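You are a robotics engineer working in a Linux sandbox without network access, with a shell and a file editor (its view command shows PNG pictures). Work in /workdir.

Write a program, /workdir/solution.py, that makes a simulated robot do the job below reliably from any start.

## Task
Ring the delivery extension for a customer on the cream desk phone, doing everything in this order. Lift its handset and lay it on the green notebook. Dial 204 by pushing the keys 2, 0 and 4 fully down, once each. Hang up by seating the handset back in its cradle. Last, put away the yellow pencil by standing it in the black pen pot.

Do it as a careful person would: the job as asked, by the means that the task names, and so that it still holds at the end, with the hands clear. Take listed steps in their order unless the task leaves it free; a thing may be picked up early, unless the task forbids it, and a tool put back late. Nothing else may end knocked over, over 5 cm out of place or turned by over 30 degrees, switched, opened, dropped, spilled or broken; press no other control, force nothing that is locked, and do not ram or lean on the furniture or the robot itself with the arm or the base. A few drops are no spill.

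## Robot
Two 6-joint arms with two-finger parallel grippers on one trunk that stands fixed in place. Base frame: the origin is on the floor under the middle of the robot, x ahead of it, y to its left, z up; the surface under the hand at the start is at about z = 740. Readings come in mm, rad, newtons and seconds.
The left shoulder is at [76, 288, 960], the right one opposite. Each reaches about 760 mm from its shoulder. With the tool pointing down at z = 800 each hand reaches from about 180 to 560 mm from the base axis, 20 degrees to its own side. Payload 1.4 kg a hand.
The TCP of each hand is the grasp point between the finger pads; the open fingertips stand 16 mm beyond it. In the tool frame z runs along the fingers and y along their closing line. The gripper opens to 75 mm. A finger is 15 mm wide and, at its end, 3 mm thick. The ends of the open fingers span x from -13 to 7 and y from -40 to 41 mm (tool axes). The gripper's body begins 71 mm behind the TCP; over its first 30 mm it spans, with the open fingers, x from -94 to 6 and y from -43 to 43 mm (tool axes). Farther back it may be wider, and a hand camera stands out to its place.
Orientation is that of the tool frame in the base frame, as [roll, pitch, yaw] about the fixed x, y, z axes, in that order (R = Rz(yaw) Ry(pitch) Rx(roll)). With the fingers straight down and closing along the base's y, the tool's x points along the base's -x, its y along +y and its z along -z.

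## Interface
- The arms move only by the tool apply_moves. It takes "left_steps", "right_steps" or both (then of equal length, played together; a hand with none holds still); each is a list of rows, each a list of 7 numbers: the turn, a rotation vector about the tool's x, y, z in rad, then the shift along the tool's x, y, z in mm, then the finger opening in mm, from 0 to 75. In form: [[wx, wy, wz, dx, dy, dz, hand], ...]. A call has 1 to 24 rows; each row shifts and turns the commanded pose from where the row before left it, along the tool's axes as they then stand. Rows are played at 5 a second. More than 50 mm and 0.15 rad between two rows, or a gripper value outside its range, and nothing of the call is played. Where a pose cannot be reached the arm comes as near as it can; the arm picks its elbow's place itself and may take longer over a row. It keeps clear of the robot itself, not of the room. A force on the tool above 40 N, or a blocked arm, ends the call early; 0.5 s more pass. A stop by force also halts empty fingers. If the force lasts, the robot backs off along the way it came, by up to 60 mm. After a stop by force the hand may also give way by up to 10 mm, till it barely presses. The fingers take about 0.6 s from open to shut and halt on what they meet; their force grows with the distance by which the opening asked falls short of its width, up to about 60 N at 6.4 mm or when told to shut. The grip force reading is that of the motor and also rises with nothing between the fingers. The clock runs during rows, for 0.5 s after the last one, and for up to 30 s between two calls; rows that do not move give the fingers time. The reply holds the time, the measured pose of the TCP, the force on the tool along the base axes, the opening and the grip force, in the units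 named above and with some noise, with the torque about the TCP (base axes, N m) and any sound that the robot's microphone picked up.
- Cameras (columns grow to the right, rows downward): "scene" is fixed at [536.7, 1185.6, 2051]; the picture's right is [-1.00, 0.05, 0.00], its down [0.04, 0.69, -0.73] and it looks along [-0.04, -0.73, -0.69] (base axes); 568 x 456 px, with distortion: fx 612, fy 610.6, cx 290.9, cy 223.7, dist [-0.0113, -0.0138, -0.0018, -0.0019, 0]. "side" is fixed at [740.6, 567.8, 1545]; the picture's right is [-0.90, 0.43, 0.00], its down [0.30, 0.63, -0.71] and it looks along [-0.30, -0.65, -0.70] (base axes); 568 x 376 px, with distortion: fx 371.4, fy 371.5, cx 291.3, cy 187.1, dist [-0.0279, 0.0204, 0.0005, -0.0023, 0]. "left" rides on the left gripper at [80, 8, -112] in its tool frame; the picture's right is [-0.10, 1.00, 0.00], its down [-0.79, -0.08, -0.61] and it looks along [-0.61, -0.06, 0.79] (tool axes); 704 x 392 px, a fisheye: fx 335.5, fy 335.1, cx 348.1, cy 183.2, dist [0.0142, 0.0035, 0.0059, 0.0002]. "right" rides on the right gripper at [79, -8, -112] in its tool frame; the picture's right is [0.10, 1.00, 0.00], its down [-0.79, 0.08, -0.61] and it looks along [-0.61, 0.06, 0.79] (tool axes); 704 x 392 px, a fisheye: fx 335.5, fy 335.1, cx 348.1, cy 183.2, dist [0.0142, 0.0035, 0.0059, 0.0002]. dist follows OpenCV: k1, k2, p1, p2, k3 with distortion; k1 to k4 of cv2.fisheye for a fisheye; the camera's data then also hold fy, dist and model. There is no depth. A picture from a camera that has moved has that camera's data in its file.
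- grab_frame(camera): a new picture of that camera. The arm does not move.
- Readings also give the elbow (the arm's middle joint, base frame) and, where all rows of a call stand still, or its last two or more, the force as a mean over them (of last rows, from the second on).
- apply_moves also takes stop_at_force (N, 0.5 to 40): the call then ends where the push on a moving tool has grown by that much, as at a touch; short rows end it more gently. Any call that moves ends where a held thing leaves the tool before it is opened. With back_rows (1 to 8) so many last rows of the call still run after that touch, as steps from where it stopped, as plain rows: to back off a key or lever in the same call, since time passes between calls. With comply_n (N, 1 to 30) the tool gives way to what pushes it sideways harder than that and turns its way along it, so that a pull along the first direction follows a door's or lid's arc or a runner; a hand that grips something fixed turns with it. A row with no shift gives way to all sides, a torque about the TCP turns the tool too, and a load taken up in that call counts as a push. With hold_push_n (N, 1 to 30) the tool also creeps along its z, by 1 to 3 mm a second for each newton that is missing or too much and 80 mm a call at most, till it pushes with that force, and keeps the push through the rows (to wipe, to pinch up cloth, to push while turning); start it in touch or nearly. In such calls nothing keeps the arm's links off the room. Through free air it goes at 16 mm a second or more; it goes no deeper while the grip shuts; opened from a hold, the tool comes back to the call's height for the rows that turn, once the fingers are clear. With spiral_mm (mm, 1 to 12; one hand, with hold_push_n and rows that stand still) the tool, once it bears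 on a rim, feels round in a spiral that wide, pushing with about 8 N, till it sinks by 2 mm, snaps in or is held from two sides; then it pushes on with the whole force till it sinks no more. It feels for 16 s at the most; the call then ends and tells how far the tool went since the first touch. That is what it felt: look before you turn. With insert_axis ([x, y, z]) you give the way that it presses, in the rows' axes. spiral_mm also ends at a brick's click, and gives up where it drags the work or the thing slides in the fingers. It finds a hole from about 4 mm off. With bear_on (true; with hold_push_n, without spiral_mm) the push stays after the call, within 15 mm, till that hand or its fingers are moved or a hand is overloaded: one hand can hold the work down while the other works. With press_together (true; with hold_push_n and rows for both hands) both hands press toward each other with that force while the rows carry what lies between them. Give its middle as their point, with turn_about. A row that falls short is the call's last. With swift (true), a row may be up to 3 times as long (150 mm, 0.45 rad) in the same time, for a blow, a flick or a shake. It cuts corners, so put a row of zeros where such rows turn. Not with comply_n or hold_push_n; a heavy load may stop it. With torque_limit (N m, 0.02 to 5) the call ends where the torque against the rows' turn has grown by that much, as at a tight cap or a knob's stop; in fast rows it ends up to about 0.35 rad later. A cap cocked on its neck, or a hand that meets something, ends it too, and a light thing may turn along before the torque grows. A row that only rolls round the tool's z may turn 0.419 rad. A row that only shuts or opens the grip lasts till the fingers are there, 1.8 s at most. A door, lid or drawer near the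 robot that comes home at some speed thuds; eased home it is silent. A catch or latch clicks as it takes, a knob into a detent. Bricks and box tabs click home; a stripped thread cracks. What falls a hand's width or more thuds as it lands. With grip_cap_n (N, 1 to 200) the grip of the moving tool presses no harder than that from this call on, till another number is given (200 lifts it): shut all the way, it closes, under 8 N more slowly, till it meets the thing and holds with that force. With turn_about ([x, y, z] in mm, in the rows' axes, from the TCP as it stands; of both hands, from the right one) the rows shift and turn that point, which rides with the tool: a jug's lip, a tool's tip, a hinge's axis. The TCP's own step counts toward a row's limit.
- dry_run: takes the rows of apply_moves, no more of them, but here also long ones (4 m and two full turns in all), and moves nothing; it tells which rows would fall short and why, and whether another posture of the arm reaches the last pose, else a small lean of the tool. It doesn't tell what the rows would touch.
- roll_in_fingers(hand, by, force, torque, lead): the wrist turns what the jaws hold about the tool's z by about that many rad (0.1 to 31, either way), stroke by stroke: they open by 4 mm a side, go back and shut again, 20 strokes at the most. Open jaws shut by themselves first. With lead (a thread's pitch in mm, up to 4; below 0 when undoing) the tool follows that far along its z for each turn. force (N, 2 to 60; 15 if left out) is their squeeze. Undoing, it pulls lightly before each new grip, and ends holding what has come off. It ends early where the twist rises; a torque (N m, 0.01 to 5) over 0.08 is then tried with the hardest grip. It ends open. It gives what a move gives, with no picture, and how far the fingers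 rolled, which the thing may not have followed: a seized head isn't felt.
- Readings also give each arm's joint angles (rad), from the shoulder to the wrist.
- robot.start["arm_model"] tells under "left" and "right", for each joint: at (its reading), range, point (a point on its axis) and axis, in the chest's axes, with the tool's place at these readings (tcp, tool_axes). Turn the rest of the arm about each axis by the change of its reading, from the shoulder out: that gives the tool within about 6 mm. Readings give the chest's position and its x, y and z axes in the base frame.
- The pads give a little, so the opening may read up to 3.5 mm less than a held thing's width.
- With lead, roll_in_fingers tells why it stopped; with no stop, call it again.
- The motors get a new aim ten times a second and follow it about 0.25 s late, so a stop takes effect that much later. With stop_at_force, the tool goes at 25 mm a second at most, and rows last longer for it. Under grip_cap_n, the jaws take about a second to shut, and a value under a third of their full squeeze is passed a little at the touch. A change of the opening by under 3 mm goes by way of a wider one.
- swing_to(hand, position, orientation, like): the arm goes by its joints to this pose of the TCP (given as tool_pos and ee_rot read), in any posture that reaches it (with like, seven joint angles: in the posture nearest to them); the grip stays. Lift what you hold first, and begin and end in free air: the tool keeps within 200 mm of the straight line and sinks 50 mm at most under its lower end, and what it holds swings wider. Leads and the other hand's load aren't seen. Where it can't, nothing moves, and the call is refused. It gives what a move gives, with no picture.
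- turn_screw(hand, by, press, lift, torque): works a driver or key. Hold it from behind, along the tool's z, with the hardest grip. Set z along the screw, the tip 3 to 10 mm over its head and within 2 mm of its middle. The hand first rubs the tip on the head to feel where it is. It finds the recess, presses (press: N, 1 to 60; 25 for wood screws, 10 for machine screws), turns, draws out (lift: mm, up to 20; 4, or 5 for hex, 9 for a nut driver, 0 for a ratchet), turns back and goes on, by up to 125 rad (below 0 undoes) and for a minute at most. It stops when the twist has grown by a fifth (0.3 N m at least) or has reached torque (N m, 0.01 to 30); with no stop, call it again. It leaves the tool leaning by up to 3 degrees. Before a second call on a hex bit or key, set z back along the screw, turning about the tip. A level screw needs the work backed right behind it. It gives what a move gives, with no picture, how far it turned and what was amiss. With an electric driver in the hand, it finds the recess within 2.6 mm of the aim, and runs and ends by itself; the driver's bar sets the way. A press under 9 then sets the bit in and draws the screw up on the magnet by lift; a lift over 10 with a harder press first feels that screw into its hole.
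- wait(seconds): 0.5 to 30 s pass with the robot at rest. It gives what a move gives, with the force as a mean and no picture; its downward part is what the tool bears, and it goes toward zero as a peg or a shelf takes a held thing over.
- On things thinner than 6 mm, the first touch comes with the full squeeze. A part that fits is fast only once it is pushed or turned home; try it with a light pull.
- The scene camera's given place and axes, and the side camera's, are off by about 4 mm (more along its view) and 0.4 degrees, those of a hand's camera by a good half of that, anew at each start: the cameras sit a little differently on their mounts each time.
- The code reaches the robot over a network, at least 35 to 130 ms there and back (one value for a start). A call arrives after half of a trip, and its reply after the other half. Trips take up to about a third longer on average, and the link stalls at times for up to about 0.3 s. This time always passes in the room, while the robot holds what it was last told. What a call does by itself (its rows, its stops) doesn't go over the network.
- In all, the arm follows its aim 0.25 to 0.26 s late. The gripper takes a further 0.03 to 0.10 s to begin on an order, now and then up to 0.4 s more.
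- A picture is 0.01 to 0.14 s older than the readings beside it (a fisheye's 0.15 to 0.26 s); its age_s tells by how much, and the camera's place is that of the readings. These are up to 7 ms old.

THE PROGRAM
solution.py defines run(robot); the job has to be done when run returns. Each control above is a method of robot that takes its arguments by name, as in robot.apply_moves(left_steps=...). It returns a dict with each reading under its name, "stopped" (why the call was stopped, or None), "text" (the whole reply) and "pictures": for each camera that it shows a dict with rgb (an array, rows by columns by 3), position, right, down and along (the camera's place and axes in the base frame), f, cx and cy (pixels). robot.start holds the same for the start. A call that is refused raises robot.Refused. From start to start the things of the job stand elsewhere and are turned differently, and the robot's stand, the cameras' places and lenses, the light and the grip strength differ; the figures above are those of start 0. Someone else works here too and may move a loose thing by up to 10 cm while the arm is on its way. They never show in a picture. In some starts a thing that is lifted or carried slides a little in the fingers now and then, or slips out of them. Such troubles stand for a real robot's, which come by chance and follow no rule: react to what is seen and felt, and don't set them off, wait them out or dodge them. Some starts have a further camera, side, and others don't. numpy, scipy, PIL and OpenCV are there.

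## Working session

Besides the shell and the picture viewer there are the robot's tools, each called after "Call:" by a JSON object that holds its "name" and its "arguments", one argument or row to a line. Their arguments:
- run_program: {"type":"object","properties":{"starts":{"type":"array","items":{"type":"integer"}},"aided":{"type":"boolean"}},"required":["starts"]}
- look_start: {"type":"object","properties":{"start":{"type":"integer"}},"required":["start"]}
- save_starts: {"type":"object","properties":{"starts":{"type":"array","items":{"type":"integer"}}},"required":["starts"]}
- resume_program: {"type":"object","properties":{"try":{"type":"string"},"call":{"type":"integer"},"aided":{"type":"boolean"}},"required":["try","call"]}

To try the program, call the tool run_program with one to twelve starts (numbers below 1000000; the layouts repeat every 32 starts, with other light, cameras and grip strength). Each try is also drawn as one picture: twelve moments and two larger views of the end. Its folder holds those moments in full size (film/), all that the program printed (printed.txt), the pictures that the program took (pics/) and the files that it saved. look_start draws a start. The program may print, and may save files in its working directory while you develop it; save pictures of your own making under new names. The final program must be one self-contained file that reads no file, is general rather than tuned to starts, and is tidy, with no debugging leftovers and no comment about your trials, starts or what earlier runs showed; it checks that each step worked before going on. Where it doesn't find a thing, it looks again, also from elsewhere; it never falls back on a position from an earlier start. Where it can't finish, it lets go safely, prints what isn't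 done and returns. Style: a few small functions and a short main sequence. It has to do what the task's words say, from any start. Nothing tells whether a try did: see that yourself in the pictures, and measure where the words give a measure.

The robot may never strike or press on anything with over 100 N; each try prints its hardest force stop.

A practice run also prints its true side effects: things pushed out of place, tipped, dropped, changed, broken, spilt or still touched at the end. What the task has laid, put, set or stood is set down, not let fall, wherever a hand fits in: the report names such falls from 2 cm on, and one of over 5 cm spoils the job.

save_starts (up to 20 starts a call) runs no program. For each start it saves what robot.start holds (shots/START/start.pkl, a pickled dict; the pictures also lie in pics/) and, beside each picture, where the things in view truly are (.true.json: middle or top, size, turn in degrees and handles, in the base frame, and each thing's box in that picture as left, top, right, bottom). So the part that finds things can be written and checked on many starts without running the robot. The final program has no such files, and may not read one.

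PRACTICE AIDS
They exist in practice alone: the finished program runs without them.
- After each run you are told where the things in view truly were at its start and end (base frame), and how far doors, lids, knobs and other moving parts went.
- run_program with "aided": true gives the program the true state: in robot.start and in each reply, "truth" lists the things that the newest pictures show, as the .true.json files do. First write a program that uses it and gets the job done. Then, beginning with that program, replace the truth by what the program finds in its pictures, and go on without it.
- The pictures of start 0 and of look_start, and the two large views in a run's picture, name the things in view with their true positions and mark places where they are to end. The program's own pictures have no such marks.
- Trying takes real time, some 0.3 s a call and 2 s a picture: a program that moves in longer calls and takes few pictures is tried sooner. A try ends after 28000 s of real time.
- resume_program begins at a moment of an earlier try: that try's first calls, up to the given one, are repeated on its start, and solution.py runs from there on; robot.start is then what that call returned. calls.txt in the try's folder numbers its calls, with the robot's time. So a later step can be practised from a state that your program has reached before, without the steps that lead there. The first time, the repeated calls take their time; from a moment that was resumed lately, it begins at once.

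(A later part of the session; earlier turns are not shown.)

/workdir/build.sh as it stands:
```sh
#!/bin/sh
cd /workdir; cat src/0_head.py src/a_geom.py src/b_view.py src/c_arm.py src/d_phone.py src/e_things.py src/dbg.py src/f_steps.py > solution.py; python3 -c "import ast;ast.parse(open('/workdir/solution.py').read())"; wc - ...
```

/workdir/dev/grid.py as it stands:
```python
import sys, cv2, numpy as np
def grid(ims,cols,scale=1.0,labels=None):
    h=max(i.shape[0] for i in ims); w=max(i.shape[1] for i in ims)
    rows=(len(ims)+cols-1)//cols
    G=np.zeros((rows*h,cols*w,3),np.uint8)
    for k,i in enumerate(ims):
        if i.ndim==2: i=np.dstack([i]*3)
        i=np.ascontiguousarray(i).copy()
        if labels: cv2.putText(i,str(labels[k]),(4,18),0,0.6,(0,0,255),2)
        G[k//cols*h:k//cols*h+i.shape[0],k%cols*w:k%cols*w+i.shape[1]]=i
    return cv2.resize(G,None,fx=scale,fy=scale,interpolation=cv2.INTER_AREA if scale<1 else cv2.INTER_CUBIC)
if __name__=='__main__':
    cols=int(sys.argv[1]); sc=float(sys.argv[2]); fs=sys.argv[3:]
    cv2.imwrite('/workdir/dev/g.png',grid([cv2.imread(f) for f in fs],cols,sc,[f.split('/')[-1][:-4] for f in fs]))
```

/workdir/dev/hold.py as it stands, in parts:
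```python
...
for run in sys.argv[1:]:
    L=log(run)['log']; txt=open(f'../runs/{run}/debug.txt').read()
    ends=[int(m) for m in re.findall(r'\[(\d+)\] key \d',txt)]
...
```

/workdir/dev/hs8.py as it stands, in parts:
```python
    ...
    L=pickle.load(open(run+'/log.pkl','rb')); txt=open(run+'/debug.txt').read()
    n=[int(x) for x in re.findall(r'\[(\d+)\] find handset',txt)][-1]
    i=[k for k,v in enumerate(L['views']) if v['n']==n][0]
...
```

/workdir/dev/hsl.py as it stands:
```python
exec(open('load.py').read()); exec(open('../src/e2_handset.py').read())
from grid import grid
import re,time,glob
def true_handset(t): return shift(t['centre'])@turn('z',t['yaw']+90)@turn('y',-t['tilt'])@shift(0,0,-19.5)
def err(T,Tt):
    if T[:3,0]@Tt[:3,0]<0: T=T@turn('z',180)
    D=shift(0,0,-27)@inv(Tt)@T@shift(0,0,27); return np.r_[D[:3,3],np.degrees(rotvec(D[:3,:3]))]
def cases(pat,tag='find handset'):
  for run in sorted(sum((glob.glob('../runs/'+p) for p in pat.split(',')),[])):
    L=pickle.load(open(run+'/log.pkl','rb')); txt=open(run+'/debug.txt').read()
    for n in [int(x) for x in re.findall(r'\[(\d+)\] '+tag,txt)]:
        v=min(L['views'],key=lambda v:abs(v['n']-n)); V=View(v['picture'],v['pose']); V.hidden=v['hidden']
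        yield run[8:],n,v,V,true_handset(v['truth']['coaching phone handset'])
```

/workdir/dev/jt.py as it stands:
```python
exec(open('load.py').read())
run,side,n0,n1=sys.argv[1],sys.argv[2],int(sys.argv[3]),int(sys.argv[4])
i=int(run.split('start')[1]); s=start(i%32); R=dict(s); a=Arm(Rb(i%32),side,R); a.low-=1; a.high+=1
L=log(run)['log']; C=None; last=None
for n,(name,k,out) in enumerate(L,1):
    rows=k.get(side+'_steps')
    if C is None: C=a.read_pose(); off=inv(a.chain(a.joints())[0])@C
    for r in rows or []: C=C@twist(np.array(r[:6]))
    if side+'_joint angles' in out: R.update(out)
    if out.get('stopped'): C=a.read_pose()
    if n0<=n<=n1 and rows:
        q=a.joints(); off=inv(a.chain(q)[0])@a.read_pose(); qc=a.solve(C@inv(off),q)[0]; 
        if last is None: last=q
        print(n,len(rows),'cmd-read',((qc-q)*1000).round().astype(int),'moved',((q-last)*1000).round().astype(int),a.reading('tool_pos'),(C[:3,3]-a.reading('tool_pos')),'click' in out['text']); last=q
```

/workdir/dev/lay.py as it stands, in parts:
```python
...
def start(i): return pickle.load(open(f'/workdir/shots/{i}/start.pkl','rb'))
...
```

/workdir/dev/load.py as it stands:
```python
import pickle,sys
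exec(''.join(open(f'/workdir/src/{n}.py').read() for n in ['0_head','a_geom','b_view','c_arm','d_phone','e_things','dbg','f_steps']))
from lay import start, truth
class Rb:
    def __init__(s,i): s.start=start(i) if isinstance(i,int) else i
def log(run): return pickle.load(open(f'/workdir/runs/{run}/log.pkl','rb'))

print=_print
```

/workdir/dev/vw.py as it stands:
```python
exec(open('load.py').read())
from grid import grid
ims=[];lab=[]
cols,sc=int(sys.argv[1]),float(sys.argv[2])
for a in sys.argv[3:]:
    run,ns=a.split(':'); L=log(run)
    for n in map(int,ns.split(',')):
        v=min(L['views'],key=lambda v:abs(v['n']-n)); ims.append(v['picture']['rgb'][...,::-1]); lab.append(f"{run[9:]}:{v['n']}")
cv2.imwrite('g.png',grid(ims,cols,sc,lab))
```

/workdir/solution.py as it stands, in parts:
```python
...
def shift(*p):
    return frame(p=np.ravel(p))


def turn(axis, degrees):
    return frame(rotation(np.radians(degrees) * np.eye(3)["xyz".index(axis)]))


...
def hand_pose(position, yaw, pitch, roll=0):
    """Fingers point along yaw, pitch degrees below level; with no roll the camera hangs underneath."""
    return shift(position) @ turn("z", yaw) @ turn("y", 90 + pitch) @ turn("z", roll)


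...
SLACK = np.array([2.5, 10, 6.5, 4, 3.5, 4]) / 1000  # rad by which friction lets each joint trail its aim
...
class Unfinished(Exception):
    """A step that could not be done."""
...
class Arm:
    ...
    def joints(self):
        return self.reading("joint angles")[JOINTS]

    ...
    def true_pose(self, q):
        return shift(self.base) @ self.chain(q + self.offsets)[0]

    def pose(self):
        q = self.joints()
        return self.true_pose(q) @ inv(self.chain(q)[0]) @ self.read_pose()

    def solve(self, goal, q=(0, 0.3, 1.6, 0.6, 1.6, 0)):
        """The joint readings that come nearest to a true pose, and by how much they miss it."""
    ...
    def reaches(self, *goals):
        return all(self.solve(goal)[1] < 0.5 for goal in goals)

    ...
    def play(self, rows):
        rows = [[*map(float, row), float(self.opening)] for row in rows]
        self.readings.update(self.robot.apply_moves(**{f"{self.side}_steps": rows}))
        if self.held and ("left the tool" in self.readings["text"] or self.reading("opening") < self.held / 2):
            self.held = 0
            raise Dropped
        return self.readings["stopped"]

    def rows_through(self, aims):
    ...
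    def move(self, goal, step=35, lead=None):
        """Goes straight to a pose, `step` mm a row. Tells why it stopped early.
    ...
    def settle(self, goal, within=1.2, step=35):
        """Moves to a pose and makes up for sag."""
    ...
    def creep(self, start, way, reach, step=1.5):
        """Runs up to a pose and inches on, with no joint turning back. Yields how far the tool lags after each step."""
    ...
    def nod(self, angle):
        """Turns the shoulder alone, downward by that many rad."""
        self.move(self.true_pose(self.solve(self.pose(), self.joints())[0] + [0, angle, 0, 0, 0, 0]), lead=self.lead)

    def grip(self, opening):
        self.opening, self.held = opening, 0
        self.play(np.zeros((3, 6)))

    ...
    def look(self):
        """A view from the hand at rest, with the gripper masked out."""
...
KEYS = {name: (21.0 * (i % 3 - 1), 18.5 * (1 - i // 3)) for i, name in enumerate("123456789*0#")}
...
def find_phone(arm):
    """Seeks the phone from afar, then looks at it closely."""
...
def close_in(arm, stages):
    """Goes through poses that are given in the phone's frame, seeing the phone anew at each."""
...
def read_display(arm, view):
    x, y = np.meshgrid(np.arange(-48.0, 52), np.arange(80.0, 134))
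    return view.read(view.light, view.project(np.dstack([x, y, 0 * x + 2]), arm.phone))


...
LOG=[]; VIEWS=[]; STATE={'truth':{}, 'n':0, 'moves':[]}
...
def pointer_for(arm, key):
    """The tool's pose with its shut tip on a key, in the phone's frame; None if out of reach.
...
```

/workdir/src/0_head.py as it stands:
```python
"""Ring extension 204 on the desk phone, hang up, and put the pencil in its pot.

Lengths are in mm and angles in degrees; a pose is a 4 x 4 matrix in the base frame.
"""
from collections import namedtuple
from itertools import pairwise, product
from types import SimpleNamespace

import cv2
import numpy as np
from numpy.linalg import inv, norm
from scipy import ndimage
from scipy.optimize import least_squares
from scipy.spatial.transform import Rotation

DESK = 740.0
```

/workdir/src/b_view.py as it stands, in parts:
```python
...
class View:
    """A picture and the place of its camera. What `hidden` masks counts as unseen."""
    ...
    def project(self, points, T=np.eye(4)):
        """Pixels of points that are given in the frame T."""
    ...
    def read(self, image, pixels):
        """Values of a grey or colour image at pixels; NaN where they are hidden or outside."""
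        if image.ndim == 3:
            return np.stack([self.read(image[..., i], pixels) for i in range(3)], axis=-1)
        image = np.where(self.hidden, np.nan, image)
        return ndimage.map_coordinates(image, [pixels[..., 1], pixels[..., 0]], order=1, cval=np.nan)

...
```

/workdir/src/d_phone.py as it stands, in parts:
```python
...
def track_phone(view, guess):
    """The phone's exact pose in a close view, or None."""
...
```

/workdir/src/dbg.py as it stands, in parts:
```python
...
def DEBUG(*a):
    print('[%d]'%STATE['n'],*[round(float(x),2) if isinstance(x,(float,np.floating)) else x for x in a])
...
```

```bash
cd /workdir; sed -n '/===== dial/,$p' runs/013_start13/debug.txt | grep -v "track\|offs" | cut -c1-120 | head -36; cd dev; python3 jt.py 013_start13 right 106 120; python3 vw.py 2 1 013_start13:106,121
```

```text
[68] ===== dial
[71] search phone 0.51 [671.4 -12.  798.5] 0.0
[80] pointer 2 [0.63, 0.19, -0.75]
[87]  push 0.57 [0.4 1.2 6.4] 9.86
[88]  push 1.08 [0.1 1.6 5.7] 6.35
[89]  push 0.08 [0.5 1.6 3.5] 7.13
[90]  push 0.5 [0.5 1.6 2.7] 6.74
[91]  push 0.64 [0.1 1.6 1.6] 4.59
[92]  push 0.69 [-0.1  1.7  0.5] 8.24
[93]   ! 111.2 None ['heard: click']
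[93]  push 1.67 [-0.1  1.7  0.3] 10.19
[94]  nod [-0.4  1.  -1.2] 6.91
[95]  nod [-1.2 23.4 12.1] -9.82
[99] key 2 True 0.41
[99] pointer 0 [0.49, 0.19, -0.85]
[108]  push 0.18 [-0.  -0.5  6. ] 6.44
[109]  push 0.24 [-0.5 -0.3  4.9] 7.33
[110]  push 0.8 [-0.3 -1.1  4.2] 6.97
[111]  push 0.36 [-0.1 -0.2  2.6] 5.81
[112]  push 0.86 [-0.2 -0.3  1.9] 6.59
[113]  push 0.64 [-0.   0.5  0.4] 7.01
[114]   ! 130.5 None ['heard: click']
[114]  push 1.41 [-0.2  0.6  0. ] 7.4
[115]  nod [ 0.  -1.9 -1.2] 8.69
[116]  nod [-2.6 23.1 11.3] -5.08
[120] key 0 True 0.41
[120] pointer 4 [0.53, 0.32, -0.78]
[127]  push -0.41 [-0.3 -0.   5.4] 5.86
[128]  push -0.38 [-0.9  0.4  4.2] 7.46
[129]  push -0.49 [-0.8  0.1  2.9] 7.65
[130]  push -0.34 [-0.3 -0.3  1.9] 13.16
[131]   ! 146.0 None ['heard: click']
[131]  push 0.69 [-0.5  0.   1.7] 7.83
[132]  nod [-0.9 -1.5  0.7] 6.17
[133]  nod [-3.  23.4 15.7] -7.53
[137] key 4 True 1.0
106 2 cmd-read [ -2  13 -10   9  -4   0] moved [0 0 0 0 0 0] [622.7 -11.5 803.5] [-0.8 -1.2 -5.4] False
107 2 cmd-read [-2  8 -3  2 -4  3] moved [ -5  35 -49  19  -2  -5] [628.2 -13.2 798.9] [-0.5 -1.1 -4.2] False
108 1 cmd-read [-1  7  0 -2  1  4] moved [-2  0 -2 -3 -3  2] [629.1 -13.1 799.2] [-0.  -1.1 -3.9] False
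109 1 cmd-read [-2  8 -1  0  0  4] moved [ 0  7 -7  0  0  0] [630.1 -12.7 798.6] [-0.1 -1.5 -4.1] False
110 1 cmd-read [-3 11 -7  1 -1  2] moved [ 0  1 -2  0  0 -2] [630.1 -12.8 797.6] [ 0.8 -1.5 -3.9] False
111 1 cmd-read [-2 10 -7  4 -2  2] moved [ -1   7 -14   3  -2   0] [631.9 -13.1 797.2] [-0.1 -1.2 -4.3] False
112 1 cmd-read [ -3  14 -13   8  -2   2] moved [ 0  4 -3  0  0  0] [632.4 -13.  796.7] [ 0.4 -1.3 -4.5] False
113 1 cmd-read [-1 11 -7  5  1  4] moved [ -2   9 -14   7  -2   0] [634.  -13.2 796.4] [-0.3 -1.1 -5. ] False
114 1 cmd-read [-2 13 -8  1  0  1] moved [ 0  3 -5  2  0  0] [634.4 -13.  796.2] [ 0.2 -1.3 -5.6] True
115 1 cmd-read [-2 34 -8  3  0  3] moved [ 0  5 -4  2  0 -2] [633.8 -13.2 793.5] [ -3.4  -2.8 -18.3] False
116 2 cmd-read [ -2 -23  -5  -4   0  -1] moved [ -2 -42  -5   8   0   2] [639.7 -11.  820.4] [ 5.2  0.8 17.2] False
117 2 cmd-read [  8 -21  10  11   8   7] moved [  5 -62  78  25   5   7] [623.8 -15.3 826. ] [-3.3  2.6  7.4] False
118 2 cmd-read [ 4  0 11 -8  2  2] moved [ 13   0  72 -68  11   5] [616.3 -12.5 807.7] [-2.3  1.5 -2.9] False
```

View /workdir/dev/g.png

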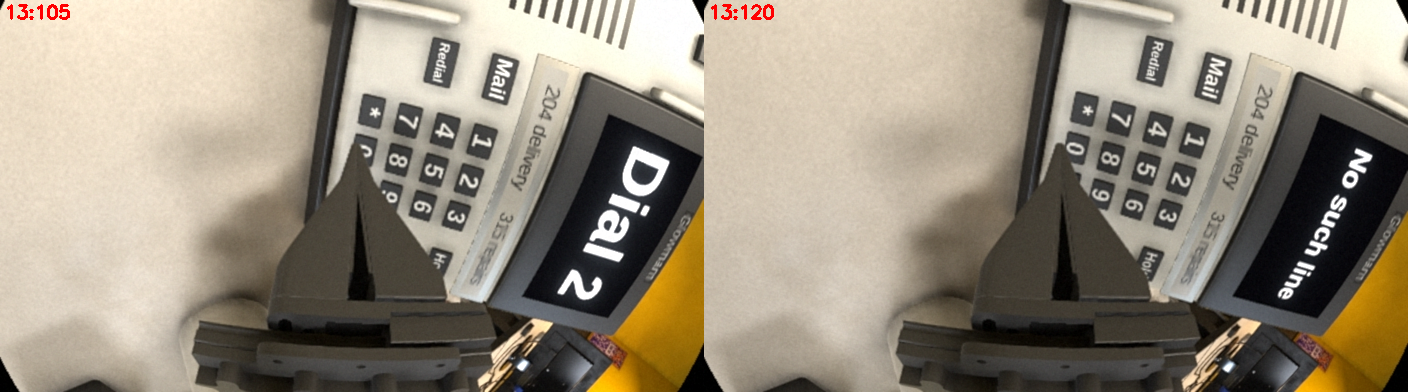

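```bash
cd /workdir/dev; cat > hk.py <<'E'
exec(open('hsl.py').read()); DEBUG=lambda *a:0
ims=[]
for run in ('013_start11','013_start19','013_start13'):
  L=log(run); txt=open(f'../runs/{run}/debug.txt').read()
  n=[int(x) for x in re.findall(r'\[(\d+)\] find handset',txt)][0]
  v=[v for v in L['views'] if v['n']==n][0]; V=View(v['picture'],v['pose']); P=track_phone(V,v['phone'])
  if P is None: continue
  x,y=np.meshgrid(np.arange(-150,-50,.3),np.arange(160,-60,-.3))
  im=np.uint8(np.nan_to_num(V.read(V.rgb,V.project(np.dstack([x,y,0*x-2]),P))))[...,::-1].copy()
  for yy in range(-40,160,20): cv2.putText(im,str(yy),(0,int((160-yy)/.3)),0,.5,(0,0,255)); cv2.circle(im,(int(47/.3),int((160-yy)/.3)),2,(0,0,255),-1)
  ims.append(im)
cv2.imwrite('g.png',np.hstack(ims))
E
python3 hk.py
```

```text
(no output)
```

View /workdir/dev/g.png

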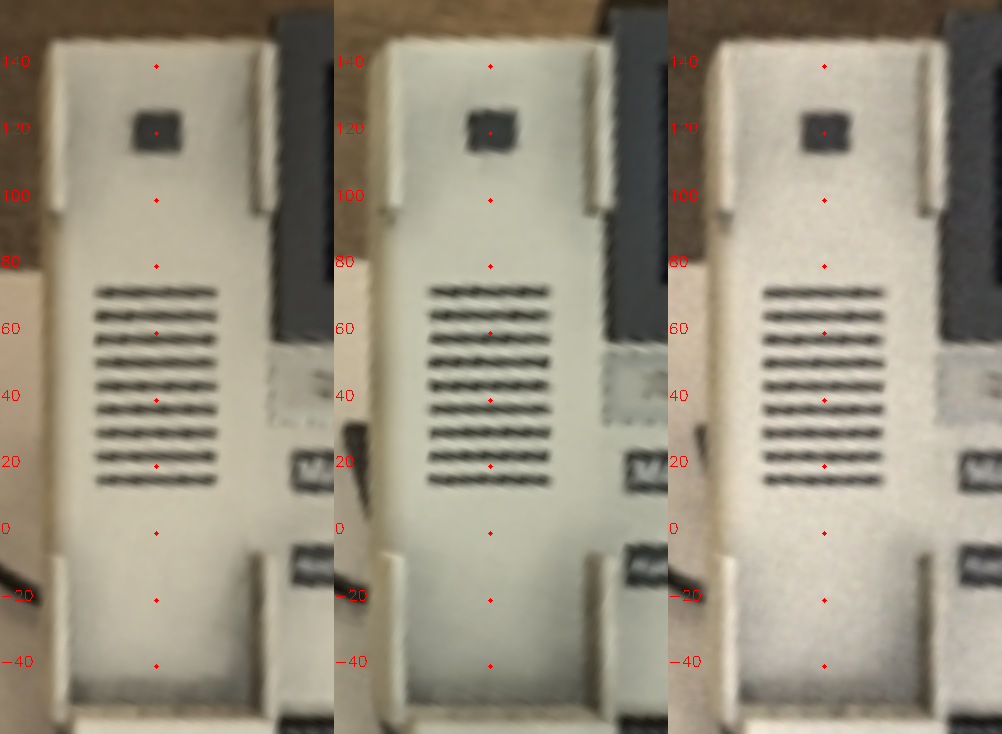

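```bash
cd /workdir; cat > dev/ex7.py <<'E'

def height(d):
    rows=np.nanmean(d**2,axis=1); rows=(rows-np.nanmin(rows))/(np.nanmax(rows)-np.nanmin(rows))
    w=np.clip(rows-0.1,0,1); y=np.arange(len(rows)); m=np.nansum(w*y)/np.nansum(w)
    return np.sqrt(12*np.nansum(w*(y-m)**2)/np.nansum(w))
def DEBUG_VIEW(arm,view): pass
def DEBUG_PHONE(arm,view): pass
def through(arm, goal, lead, n):
    q0=arm.solve(arm.pose(), arm.joints())[0]; q1=arm.solve(goal,q0)[0]
    if lead is None: lead=np.sign(q1-q0)*SLACK*[1,2.2,1.5,1,1,1]*(abs(q1-q0)>0.004)
    arm.play(arm.rows_through(np.linspace(q0+arm.lead,q1+lead,n+1))); arm.pressing=True
    arm.lead=q1+lead-arm.solve(arm.pose(),q1)[0]
def dial(job):
    arm=job.arms[1]; find_phone(arm); arm.grip(0)
    rng=np.random.default_rng(int(arm.robot.start['pictures']['scene']['f']*1000))
    pointer = pointer_for(arm, '0')
    arm.move(arm.phone @ shift(0, 30, 100) @ pointer)
    close_in(arm, [shift(0, 10, 55) @ pointer])
    hook=next(P for lean in range(0,-56,-5) for P in [shift(-103,120,0)@turn('y',18)@hand_pose([0,0,0],90,90+lean,90)@shift(3,0,-16)] if arm.reaches(arm.phone@shift(0,0,-10)@P) or lean==-55)
    for cycle in range(16):
        for key in ('02','20','04','40')[cycle%4]:
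            pointer=pointer_for(arm,key)
            at=lambda z,up=0: arm.phone@shift(0,up,z)@pointer
            where=lambda: inv(arm.phone)[:3] @ arm.pose() @ inv(pointer) @ [*KEYS[key], 0, 1] - [*KEYS[key], 0]
            arm.move(at(30))
            h0=height(read_display(arm,close_in(arm,[shift(0,0,20)@pointer])))
            i,o=rng.integers(4),rng.integers(4)
            arm.move(at(13)); n0=STATE['n']
            if i<2:
                extra=0
                for lag in arm.creep(at(7),-arm.phone[:3,2],28,1.3):
                    extra+=bool(extra or 'click' in arm.readings['text'])
                    if extra>3*i or lag>10: break
                if i==0: arm.nod(0.025)
            else:
                arm.move(at(7)); through(arm,at(-5),arm.lead,1 if i==2 else 4)
            p1=where(); h1=height(read_display(arm,arm.look()))
            if o<2:
                q=arm.solve(arm.pose(),arm.joints())[0]
                through(arm,arm.true_pose(q+[0,-0.1,0,0,0,0]),arm.lead,1 if o==0 else 12)
            else:
                if o==3: through(arm,arm.pose(),np.zeros(6),2)
                through(arm,shift(arm.phone[:3,:3]@[0,12,25])@arm.pose(),None,1)
            p2=where(); h2=height(read_display(arm,arm.look()))
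            DEBUG('TRIAL',key,i,o,h0,h1,h2,p1,p2,sum(x[2]['text'].count('click') for x in LOG[n0:]))
            arm.move(at(35,15))
        for z in (45,15,-8,45):
            arm.move(arm.phone@shift(0,0,z)@hook,35 if z>0 else 8)
            if z==15: arm.settle(arm.phone@shift(0,0,z)@hook,2)
            if z<0: DEBUG('hook',(inv(arm.phone)@arm.pose()@inv(hook))[:3,3]); arm.robot.wait(seconds=1)
    raise Unfinished('experiment')
E
./build.sh; cat dev/ex7.py >> solution.py
```

```text
1006 solution.py
```

Call:
{"name": "run_program", "arguments": {
  "starts": [17,49,81,33,38,48],
  "aided": true
}}

```text
start 17: the program ran to its end; ended at 840 s after 827 calls; force stops 0; side effects: none; picture: runs/014_start17/film.png
truly, at the start (base frame, mm): coaching phone handset middle [681.0, -11.0, 856.0], turned -90.0 degrees; notebook middle [474.0, -28.0, 746.0], turned -162.0 degrees; coaching phone two key middle [676.0, -114.0, 823.0], slid to 0.0 (shut 0.0, open 2.0); coaching phone zero key middle [641.0, -114.0, 780.0], slid to 0.0 (shut 0.0, open 2.0); coaching phone four key middle [665.0, -93.0, 809.0], slid to 0.0 (shut 0.0, open 2.0); coaching phone cradle top [696.0, -11.0, 844.0], turned -90.0 degrees; pencil middle [350.0, -191.0, 743.0], turned -180.0 degrees; pen pot middle [422.0, -272.0, 787.0], turned -57.0 degrees; ballpoint middle [397.0, -274.0, 805.0], turned 33.0 degrees; ballpoint middle [434.0, -250.0, 805.0], turned 33.0 degrees; mug middle [590.0, -270.0, 787.0], turned 20.0 degrees
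truly, at the end (base frame, mm): coaching phone handset middle [469.0, -29.0, 772.0], turned -146.0 degrees; notebook middle [474.0, -28.0, 746.0], turned -162.0 degrees; coaching phone two key middle [684.0, -103.0, 823.0], slid to 0.0 (shut 0.0, open 2.0); coaching phone zero key middle [649.0, -99.0, 780.0], slid to 0.0 (shut 0.0, open 2.0); coaching phone four key middle [675.0, -80.0, 809.0], slid to 0.0 (shut 0.0, open 2.0); coaching phone cradle top [714.0, -2.0, 844.0], turned -96.0 degrees; pencil middle [350.0, -191.0, 743.0], turned -180.0 degrees; pen pot middle [422.0, -272.0, 787.0], turned -57.0 degrees; coaching phone hook switch middle [759.0, -7.0, 901.0], slid to 0.2 (shut 0.0, open 5.0); coaching phone mail key middle [690.0, -51.0, 823.0], slid to 0.0 (shut 0.0, open 2.0); coaching phone middle [714.0, -76.0, 835.0], turned -96.0 degrees; coaching phone one key middle [686.0, -82.0, 823.0], slid to 0.0 (shut 0.0, open 2.0); coaching phone redial key middle [672.0, -49.0, 801.0], slid to 0.0 (shut 0.0, open 2.0); coaching phone five key middle [672.0, -101.0, 809.0], slid to 0.0 (shut 0.0, open 2.0); coaching phone seven key middle [663.0, -79.0, 795.0], slid to 0.0 (shut 0.0, open 2.0); coaching phone three key middle [682.0, -123.0, 823.0], slid to 0.0 (shut 0.0, open 2.0)
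truly, parts that move: coaching phone two key slides from 0 (shut) to 2 (open) mm: 0 at the start, 0 to 1.5 on the way, 0 at the end; coaching phone zero key slides from 0 (shut) to 2 (open) mm: 0 at the start, 0 to 1.5 on the way, 0 at the end; coaching phone four key slides from 0 (shut) to 2 (open) mm: 0 at the start, 0 to 1.5 on the way, 0 at the end; coaching phone redial key slides from 0 (shut) to 2 (open) mm: 0 at the start, 0 to 0 on the way, 0 at the end; coaching phone mail key slides from 0 (shut) to 2 (open) mm: 0 at the start, 0 to 0 on the way, 0 at the end; coaching phone star key slides from 0 (shut) to 2 (open) mm: 0 at the start, 0 to 0 on the way, 0 at the end; coaching phone seven key slides from 0 (shut) to 2 (open) mm: 0 at the start, 0 to 0 on the way, 0 at the end; coaching phone one key slides from 0 (shut) to 2 (open) mm: 0 at the start, 0 to 0 on the way, 0 at the end

start 49: the program ran to its end; ended at 762 s after 762 calls; force stops 0; side effects: none; picture: runs/014_start49/film.png
truly, at the start (base frame, mm): coaching phone handset middle [681.0, -11.0, 856.0], turned -90.0 degrees; notebook middle [474.0, -28.0, 746.0], turned -162.0 degrees; coaching phone two key middle [676.0, -114.0, 823.0], slid to 0.0 (shut 0.0, open 2.0); coaching phone zero key middle [641.0, -114.0, 780.0], slid to 0.0 (shut 0.0, open 2.0); coaching phone four key middle [665.0, -93.0, 809.0], slid to 0.0 (shut 0.0, open 2.0); coaching phone cradle top [696.0, -11.0, 844.0], turned -90.0 degrees; pencil middle [350.0, -191.0, 743.0], turned -180.0 degrees; pen pot middle [422.0, -272.0, 787.0], turned -57.0 degrees; ballpoint middle [397.0, -274.0, 805.0], turned 33.0 degrees; ballpoint middle [434.0, -250.0, 805.0], turned 33.0 degrees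; mug middle [590.0, -270.0, 787.0], turned 20.0 degrees
truly, at the end (base frame, mm): coaching phone handset middle [470.0, -31.0, 772.0], turned -143.0 degrees; notebook middle [474.0, -28.0, 746.0], turned -162.0 degrees; coaching phone two key middle [684.0, -103.0, 823.0], slid to 0.0 (shut 0.0, open 2.0); coaching phone zero key middle [648.0, -99.0, 780.0], slid to 0.0 (shut 0.0, open 2.0); coaching phone four key middle [674.0, -81.0, 809.0], slid to 0.0 (shut 0.0, open 2.0); coaching phone cradle top [713.0, -2.0, 844.0], turned -96.0 degrees; pencil middle [350.0, -191.0, 743.0], turned -180.0 degrees; pen pot middle [422.0, -272.0, 787.0], turned -57.0 degrees; coaching phone hook switch middle [758.0, -7.0, 901.0], slid to 0.2 (shut 0.0, open 5.0); coaching phone mail key middle [689.0, -51.0, 823.0], slid to 0.0 (shut 0.0, open 2.0); coaching phone middle [713.0, -76.0, 835.0], turned -96.0 degrees; coaching phone one key middle [686.0, -82.0, 823.0], slid to 0.0 (shut 0.0, open 2.0); coaching phone redial key middle [671.0, -49.0, 801.0], slid to 0.0 (shut 0.0, open 2.0); coaching phone five key middle [672.0, -102.0, 809.0], slid to 0.0 (shut 0.0, open 2.0); coaching phone seven key middle [662.0, -80.0, 795.0], slid to 0.0 (shut 0.0, open 2.0); coaching phone three key middle [682.0, -124.0, 823.0], slid to 0.0 (shut 0.0, open 2.0)
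truly, parts that move: coaching phone two key slides from 0 (shut) to 2 (open) mm: 0 at the start, 0 to 1.5 on the way, 0 at the end; coaching phone zero key slides from 0 (shut) to 2 (open) mm: 0 at the start, 0 to 1.5 on the way, 0 at the end; coaching phone four key slides from 0 (shut) to 2 (open) mm: 0 at the start, 0 to 1.5 on the way, 0 at the end; coaching phone redial key slides from 0 (shut) to 2 (open) mm: 0 at the start, 0 to 0 on the way, 0 at the end; coaching phone mail key slides from 0 (shut) to 2 (open) mm: 0 at the start, 0 to 0 on the way, 0 at the end; coaching phone star key slides from 0 (shut) to 2 (open) mm: 0 at the start, 0 to 0 on the way, 0 at the end; coaching phone seven key slides from 0 (shut) to 2 (open) mm: 0 at the start, 0 to 0 on the way, 0 at the end; coaching phone one key slides from 0 (shut) to 2 (open) mm: 0 at the start, 0 to 0 on the way, 0 at the end

start 81: the program ran to its end; ended at 757 s after 785 calls; force stops 0; side effects: none; picture: runs/014_start81/film.png
truly, at the start (base frame, mm): coaching phone handset middle [681.0, -11.0, 856.0], turned -90.0 degrees; notebook middle [474.0, -28.0, 746.0], turned -162.0 degrees; coaching phone two key middle [676.0, -114.0, 823.0], slid to 0.0 (shut 0.0, open 2.0); coaching phone zero key middle [641.0, -114.0, 780.0], slid to 0.0 (shut 0.0, open 2.0); coaching phone four key middle [665.0, -93.0, 809.0], slid to 0.0 (shut 0.0, open 2.0); coaching phone cradle top [696.0, -11.0, 844.0], turned -90.0 degrees; pencil middle [350.0, -191.0, 743.0], turned 180.0 degrees; pen pot middle [422.0, -272.0, 787.0], turned -57.0 degrees; ballpoint middle [397.0, -274.0, 805.0], turned 33.0 degrees; ballpoint middle [434.0, -250.0, 805.0], turned 33.0 degrees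; mug middle [590.0, -270.0, 787.0], turned 20.0 degrees; coaching phone speaker key middle [641.0, -169.0, 780.0], slid to 0.0 (shut 0.0, open 2.0); coaching phone hash key middle [641.0, -135.0, 780.0], slid to 0.0 (shut 0.0, open 2.0); coaching phone mute key middle [658.0, -169.0, 801.0], slid to 0.0 (shut 0.0, open 2.0); coaching phone nine key middle [653.0, -135.0, 795.0], slid to 0.0 (shut 0.0, open 2.0); coaching phone eight key middle [653.0, -114.0, 795.0], slid to 0.0 (shut 0.0, open 2.0)
truly, at the end (base frame, mm): coaching phone handset middle [469.0, -28.0, 772.0], turned -144.0 degrees; notebook middle [474.0, -28.0, 746.0], turned -162.0 degrees; coaching phone two key middle [685.0, -102.0, 823.0], slid to 0.0 (shut 0.0, open 2.0); coaching phone zero key middle [650.0, -98.0, 780.0], slid to 0.0 (shut 0.0, open 2.0); coaching phone four key middle [676.0, -80.0, 809.0], slid to 0.0 (shut 0.0, open 2.0); coaching phone cradle top [716.0, -2.0, 844.0], turned -96.0 degrees; pencil middle [350.0, -191.0, 743.0], turned 180.0 degrees; pen pot middle [422.0, -272.0, 787.0], turned -57.0 degrees; coaching phone hook switch middle [760.0, -7.0, 901.0], slid to 0.2 (shut 0.0, open 5.0); coaching phone mail key middle [691.0, -50.0, 823.0], slid to 0.0 (shut 0.0, open 2.0); coaching phone middle [715.0, -75.0, 835.0], turned -96.0 degrees; coaching phone one key middle [687.0, -81.0, 823.0], slid to 0.0 (shut 0.0, open 2.0); coaching phone redial key middle [673.0, -48.0, 801.0], slid to 0.0 (shut 0.0, open 2.0); coaching phone five key middle [673.0, -101.0, 809.0], slid to 0.0 (shut 0.0, open 2.0); coaching phone seven key middle [664.0, -79.0, 795.0], slid to 0.0 (shut 0.0, open 2.0); coaching phone three key middle [683.0, -123.0, 823.0], slid to 0.0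 (shut 0.0, open 2.0)
truly, parts that move: coaching phone two key slides from 0 (shut) to 2 (open) mm: 0 at the start, 0 to 1.5 on the way, 0 at the end; coaching phone zero key slides from 0 (shut) to 2 (open) mm: 0 at the start, 0 to 1.5 on the way, 0 at the end; coaching phone four key slides from 0 (shut) to 2 (open) mm: 0 at the start, 0 to 1.5 on the way, 0 at the end; coaching phone speaker key slides from 0 (shut) to 2 (open) mm: 0 at the start, 0 to 0 on the way, 0 at the end; coaching phone hash key slides from 0 (shut) to 2 (open) mm: 0 at the start, 0 to 0 on the way, 0 at the end; coaching phone mute key slides from 0 (shut) to 2 (open) mm: 0 at the start, 0 to 0 on the way, 0 at the end; coaching phone nine key slides from 0 (shut) to 2 (open) mm: 0 at the start, 0 to 0 on the way, 0 at the end; coaching phone eight key slides from 0 (shut) to 2 (open) mm: 0 at the start, 0 to 0 on the way, 0 at the end

start 33: the program ran to its end; ended at 769 s after 776 calls; force stops 0; side effects: none; picture: runs/014_start33/film.png
truly, at the start (base frame, mm): coaching phone handset middle [681.0, 39.0, 856.0], turned -90.0 degrees; notebook middle [388.0, 127.0, 746.0], turned -70.0 degrees; coaching phone two key middle [676.0, -64.0, 823.0], slid to 0.0 (shut 0.0, open 2.0); coaching phone zero key middle [641.0, -64.0, 780.0], slid to 0.0 (shut 0.0, open 2.0); coaching phone four key middle [665.0, -43.0, 809.0], slid to 0.0 (shut 0.0, open 2.0); coaching phone cradle top [696.0, 39.0, 844.0], turned -90.0 degrees; pencil middle [350.0, -141.0, 743.0], turned 180.0 degrees; pen pot middle [423.0, -236.0, 787.0], turned -25.0 degrees; ballpoint middle [421.0, -211.0, 805.0], turned 65.0 degrees; ballpoint middle [402.0, -251.0, 805.0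], turned 65.0 degrees; mug middle [590.0, -220.0, 787.0], turned 20.0 degrees
truly, at the end (base frame, mm): coaching phone handset middle [387.0, 121.0, 772.0], turned -85.0 degrees; notebook middle [388.0, 127.0, 746.0], turned -70.0 degrees; coaching phone two key middle [685.0, -54.0, 823.0], slid to 0.0 (shut 0.0, open 2.0); coaching phone zero key middle [650.0, -50.0, 780.0], slid to 0.0 (shut 0.0, open 2.0); coaching phone four key middle [675.0, -32.0, 809.0], slid to 0.0 (shut 0.0, open 2.0); coaching phone cradle top [715.0, 47.0, 844.0], turned -96.0 degrees; pencil middle [350.0, -141.0, 743.0], turned 180.0 degrees; pen pot middle [423.0, -236.0, 787.0], turned -25.0 degrees; coaching phone hook switch middle [759.0, 42.0, 901.0], slid to 0.2 (shut 0.0, open 5.0); coaching phone mail key middle [690.0, -2.0, 823.0], slid to 0.0 (shut 0.0, open 2.0); coaching phone middle [714.0, -27.0, 835.0], turned -96.0 degrees; coaching phone one key middle [687.0, -33.0, 823.0], slid to 0.0 (shut 0.0, open 2.0); coaching phone redial key middle [672.0, 0.0, 801.0], slid to 0.0 (shut 0.0, open 2.0); coaching phone five key middle [673.0, -53.0, 809.0], slid to 0.0 (shut 0.0, open 2.0); coaching phone seven key middle [664.0, -31.0, 795.0], slid to 0.0 (shut 0.0, open 2.0); coaching phone three key middle [683.0, -75.0, 823.0], slid to 0.0 (shut 0.0, open 2.0)
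truly, parts that move: coaching phone two key slides from 0 (shut) to 2 (open) mm: 0 at the start, 0 to 1.5 on the way, 0 at the end; coaching phone zero key slides from 0 (shut) to 2 (open) mm: 0 at the start, 0 to 1.5 on the way, 0 at the end; coaching phone four key slides from 0 (shut) to 2 (open) mm: 0 at the start, 0 to 1.5 on the way, 0 at the end; coaching phone redial key slides from 0 (shut) to 2 (open) mm: 0 at the start, 0 to 0 on the way, 0 at the end; coaching phone star key slides from 0 (shut) to 2 (open) mm: 0 at the start, 0 to 0 on the way, 0 at the end; coaching phone mail key slides from 0 (shut) to 2 (open) mm: 0 at the start, 0 to 0 on the way, 0 at the end; coaching phone seven key slides from 0 (shut) to 2 (open) mm: 0 at the start, 0 to 0 on the way, 0 at the end; coaching phone one key slides from 0 (shut) to 2 (open) mm: 0 at the start, 0 to 0 on the way, 0 at the end

start 38: the program ran to its end; ended at 737 s after 767 calls; force stops 0; side effects: none; picture: runs/014_start38/film.png
truly, at the start (base frame, mm): coaching phone handset middle [681.0, 39.0, 856.0], turned -90.0 degrees; notebook middle [417.0, 135.0, 746.0], turned -152.0 degrees; coaching phone two key middle [676.0, -64.0, 823.0], slid to 0.0 (shut 0.0, open 2.0); coaching phone zero key middle [641.0, -64.0, 780.0], slid to 0.0 (shut 0.0, open 2.0); coaching phone four key middle [665.0, -43.0, 809.0], slid to 0.0 (shut 0.0, open 2.0); coaching phone cradle top [696.0, 39.0, 844.0], turned -90.0 degrees; pencil middle [350.0, -141.0, 743.0], turned -180.0 degrees; pen pot middle [461.0, -262.0, 787.0], turned 2.0 degrees; ballpoint middle [448.0, -241.0, 805.0], turned 93.0 degrees; ballpoint middle [450.0, -285.0, 805.0], turned 93.0 degrees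; mug middle [590.0, -220.0, 787.0], turned 20.0 degrees
truly, at the end (base frame, mm): coaching phone handset middle [413.0, 131.0, 772.0], turned -138.0 degrees; notebook middle [417.0, 135.0, 746.0], turned -152.0 degrees; coaching phone two key middle [685.0, -55.0, 823.0], slid to 0.0 (shut 0.0, open 2.0); coaching phone zero key middle [650.0, -53.0, 780.0], slid to 0.0 (shut 0.0, open 2.0); coaching phone four key middle [675.0, -33.0, 809.0], slid to 0.0 (shut 0.0, open 2.0); coaching phone cradle top [712.0, 46.0, 844.0], turned -94.0 degrees; pencil middle [350.0, -141.0, 743.0], turned -180.0 degrees; pen pot middle [461.0, -262.0, 787.0], turned 2.0 degrees; coaching phone hook switch middle [757.0, 43.0, 901.0], slid to 0.2 (shut 0.0, open 5.0); coaching phone mail key middle [689.0, -3.0, 823.0], slid to 0.0 (shut 0.0, open 2.0); coaching phone middle [714.0, -27.0, 835.0], turned -94.0 degrees; coaching phone one key middle [687.0, -34.0, 823.0], slid to 0.0 (shut 0.0, open 2.0); coaching phone redial key middle [671.0, -2.0, 801.0], slid to 0.0 (shut 0.0, open 2.0); coaching phone five key middle [673.0, -54.0, 809.0], slid to 0.0 (shut 0.0, open 2.0); coaching phone seven key middle [663.0, -32.0, 795.0], slid to 0.0 (shut 0.0, open 2.0); coaching phone three key middle [684.0, -76.0, 823.0], slid to 0.0 (shut 0.0, open 2.0)
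truly, parts that move: coaching phone two key slides from 0 (shut) to 2 (open) mm: 0 at the start, 0 to 1.5 on the way, 0 at the end; coaching phone zero key slides from 0 (shut) to 2 (open) mm: 0 at the start, 0 to 1.5 on the way, 0 at the end; coaching phone four key slides from 0 (shut) to 2 (open) mm: 0 at the start, 0 to 1.5 on the way, 0 at the end; coaching phone redial key slides from 0 (shut) to 2 (open) mm: 0 at the start, 0 to 0 on the way, 0 at the end; coaching phone star key slides from 0 (shut) to 2 (open) mm: 0 at the start, 0 to 0 on the way, 0 at the end; coaching phone mail key slides from 0 (shut) to 2 (open) mm: 0 at the start, 0 to 0 on the way, 0 at the end; coaching phone seven key slides from 0 (shut) to 2 (open) mm: 0 at the start, 0 to 0 on the way, 0 at the end; coaching phone one key slides from 0 (shut) to 2 (open) mm: 0 at the start, 0 to 0 on the way, 0 at the end

start 48: the program ran to its end; ended at 837 s after 824 calls; force stops 0; side effects: none; picture: runs/014_start48/film.png
truly, at the start (base frame, mm): coaching phone handset middle [681.0, 39.0, 856.0], turned -90.0 degrees; notebook middle [420.0, 137.0, 746.0], turned -120.0 degrees; coaching phone two key middle [676.0, -64.0, 823.0], slid to 0.0 (shut 0.0, open 2.0); coaching phone zero key middle [641.0, -64.0, 780.0], slid to 0.0 (shut 0.0, open 2.0); coaching phone four key middle [665.0, -43.0, 809.0], slid to 0.0 (shut 0.0, open 2.0); coaching phone cradle top [696.0, 39.0, 844.0], turned -90.0 degrees; pencil middle [350.0, -141.0, 743.0], turned -180.0 degrees; pen pot middle [455.0, -236.0, 787.0], turned 105.0 degrees; ballpoint middle [437.0, -254.0, 805.0], turned -165.0 degrees; ballpoint middle [479.0, -242.0, 805.0], turned -165.0 degrees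; mug middle [590.0, -220.0, 787.0], turned 20.0 degrees
truly, at the end (base frame, mm): coaching phone handset middle [416.0, 140.0, 772.0], turned -101.0 degrees; notebook middle [420.0, 137.0, 746.0], turned -120.0 degrees; coaching phone two key middle [686.0, -53.0, 823.0], slid to 0.0 (shut 0.0, open 2.0); coaching phone zero key middle [651.0, -49.0, 780.0], slid to 0.0 (shut 0.0, open 2.0); coaching phone four key middle [677.0, -30.0, 809.0], slid to 0.0 (shut 0.0, open 2.0); coaching phone cradle top [717.0, 48.0, 844.0], turned -96.0 degrees; pencil middle [350.0, -141.0, 743.0], turned -180.0 degrees; pen pot middle [455.0, -236.0, 787.0], turned 105.0 degrees; coaching phone hook switch middle [761.0, 43.0, 901.0], slid to 0.2 (shut 0.0, open 5.0); coaching phone mail key middle [692.0, -1.0, 823.0], slid to 0.0 (shut 0.0, open 2.0); coaching phone middle [716.0, -26.0, 835.0], turned -96.0 degrees; coaching phone one key middle [689.0, -32.0, 823.0], slid to 0.0 (shut 0.0, open 2.0); coaching phone redial key middle [674.0, 1.0, 801.0], slid to 0.0 (shut 0.0, open 2.0); coaching phone five key middle [675.0, -51.0, 809.0], slid to 0.0 (shut 0.0, open 2.0); coaching phone seven key middle [665.0, -29.0, 795.0], slid to 0.0 (shut 0.0, open 2.0); coaching phone three key middle [684.0, -73.0, 823.0], slid to 0.0 (shut 0.0, open 2.0)
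truly, parts that move: coaching phone two key slides from 0 (shut) to 2 (open) mm: 0 at the start, 0 to 1.5 on the way, 0 at the end; coaching phone zero key slides from 0 (shut) to 2 (open) mm: 0 at the start, 0 to 1.5 on the way, 0 at the end; coaching phone four key slides from 0 (shut) to 2 (open) mm: 0 at the start, 0 to 1.5 on the way, 0 at the end; coaching phone redial key slides from 0 (shut) to 2 (open) mm: 0 at the start, 0 to 0 on the way, 0 at the end; coaching phone mail key slides from 0 (shut) to 2 (open) mm: 0 at the start, 0 to 0 on the way, 0 at the end; coaching phone star key slides from 0 (shut) to 2 (open) mm: 0 at the start, 0 to 0 on the way, 0 at the end; coaching phone seven key slides from 0 (shut) to 2 (open) mm: 0 at the start, 0 to 0 on the way, 0 at the end; coaching phone one key slides from 0 (shut) to 2 (open) mm: 0 at the start, 0 to 0 on the way, 0 at the end
```

```bash
cd /workdir && ls && ls src dev runs | head -150 && cat build.sh && wc -l src/*.py
```

```text
build.sh
dev
pics
runs
shots
solution.py
src
start0
dev:
ba.py
c.png
cal.py
cam.py
col.py
crop.py
debug.txt
dh.py
disp.py
ex1.py
ex2.py
ex3.py
ex4.py
ex5.py
ex6.py
ex7.py
ex_head.py
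fing.pkl
fing.py
fing2.py
fr.py
g.png
g1.png
grid.py
hk.py
hold.py
hs.py
hs2.py
hs3.py
hs4.py
hs5.py
hs6.py
hs7.py
hs8.py
hs9.py
hsl.py
jt.py
kin.py
kp.py
lay.py
load.py
m_left0.png
m_left1.png
m_right0.png
m_right1.png
m_scene0.png
m_scene1.png
mont.py
o1.txt
o2.txt
p1.py
p2.py
ph.py
reach.py
reach2.py
sol_v1.py
t1.py
t2.py
t3.py
t4.py
t5.py
t6.py
t7.py
t8.py
t9.py
tab.py
views.pkl
views2.pkl
views3.pkl
vw.py

runs:
003_start0
004_start0
005_start0
006_start1
006_start2
006_start4
007_start0
008_start0
009_start0
009_start4
010_start1
010_start10
010_start15
010_start17
010_start26
010_start3
010_start5
010_start8
011_start1
011_start15
011_start26
011_start5
012_start15
012_start5
013_start11
013_start12
013_start13
013_start14
013_start16
013_start18
013_start19
013_start6
013_start7
013_start9
014_start17
014_start33
014_start38
014_start48
014_start49
014_start81

src:
0_head.py
a_geom.py
b_view.py
c_arm.py
d_phone.py
dbg.py
e2_handset.py
e_things.py
f_steps.py
#!/bin/sh
cd /workdir; cat src/0_head.py src/a_geom.py src/b_view.py src/c_arm.py src/d_phone.py src/e_things.py src/dbg.py src/f_steps.py > solution.py; python3 -c "import ast;ast.parse(open('/workdir/solution.py').read())"; wc -l solution.py
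   18 src/0_head.py
   54 src/a_geom.py
   90 src/b_view.py
  251 src/c_arm.py
  131 src/d_phone.py
   41 src/dbg.py
   47 src/e2_handset.py
  101 src/e_things.py
  320 src/f_steps.py
 1053 total
```

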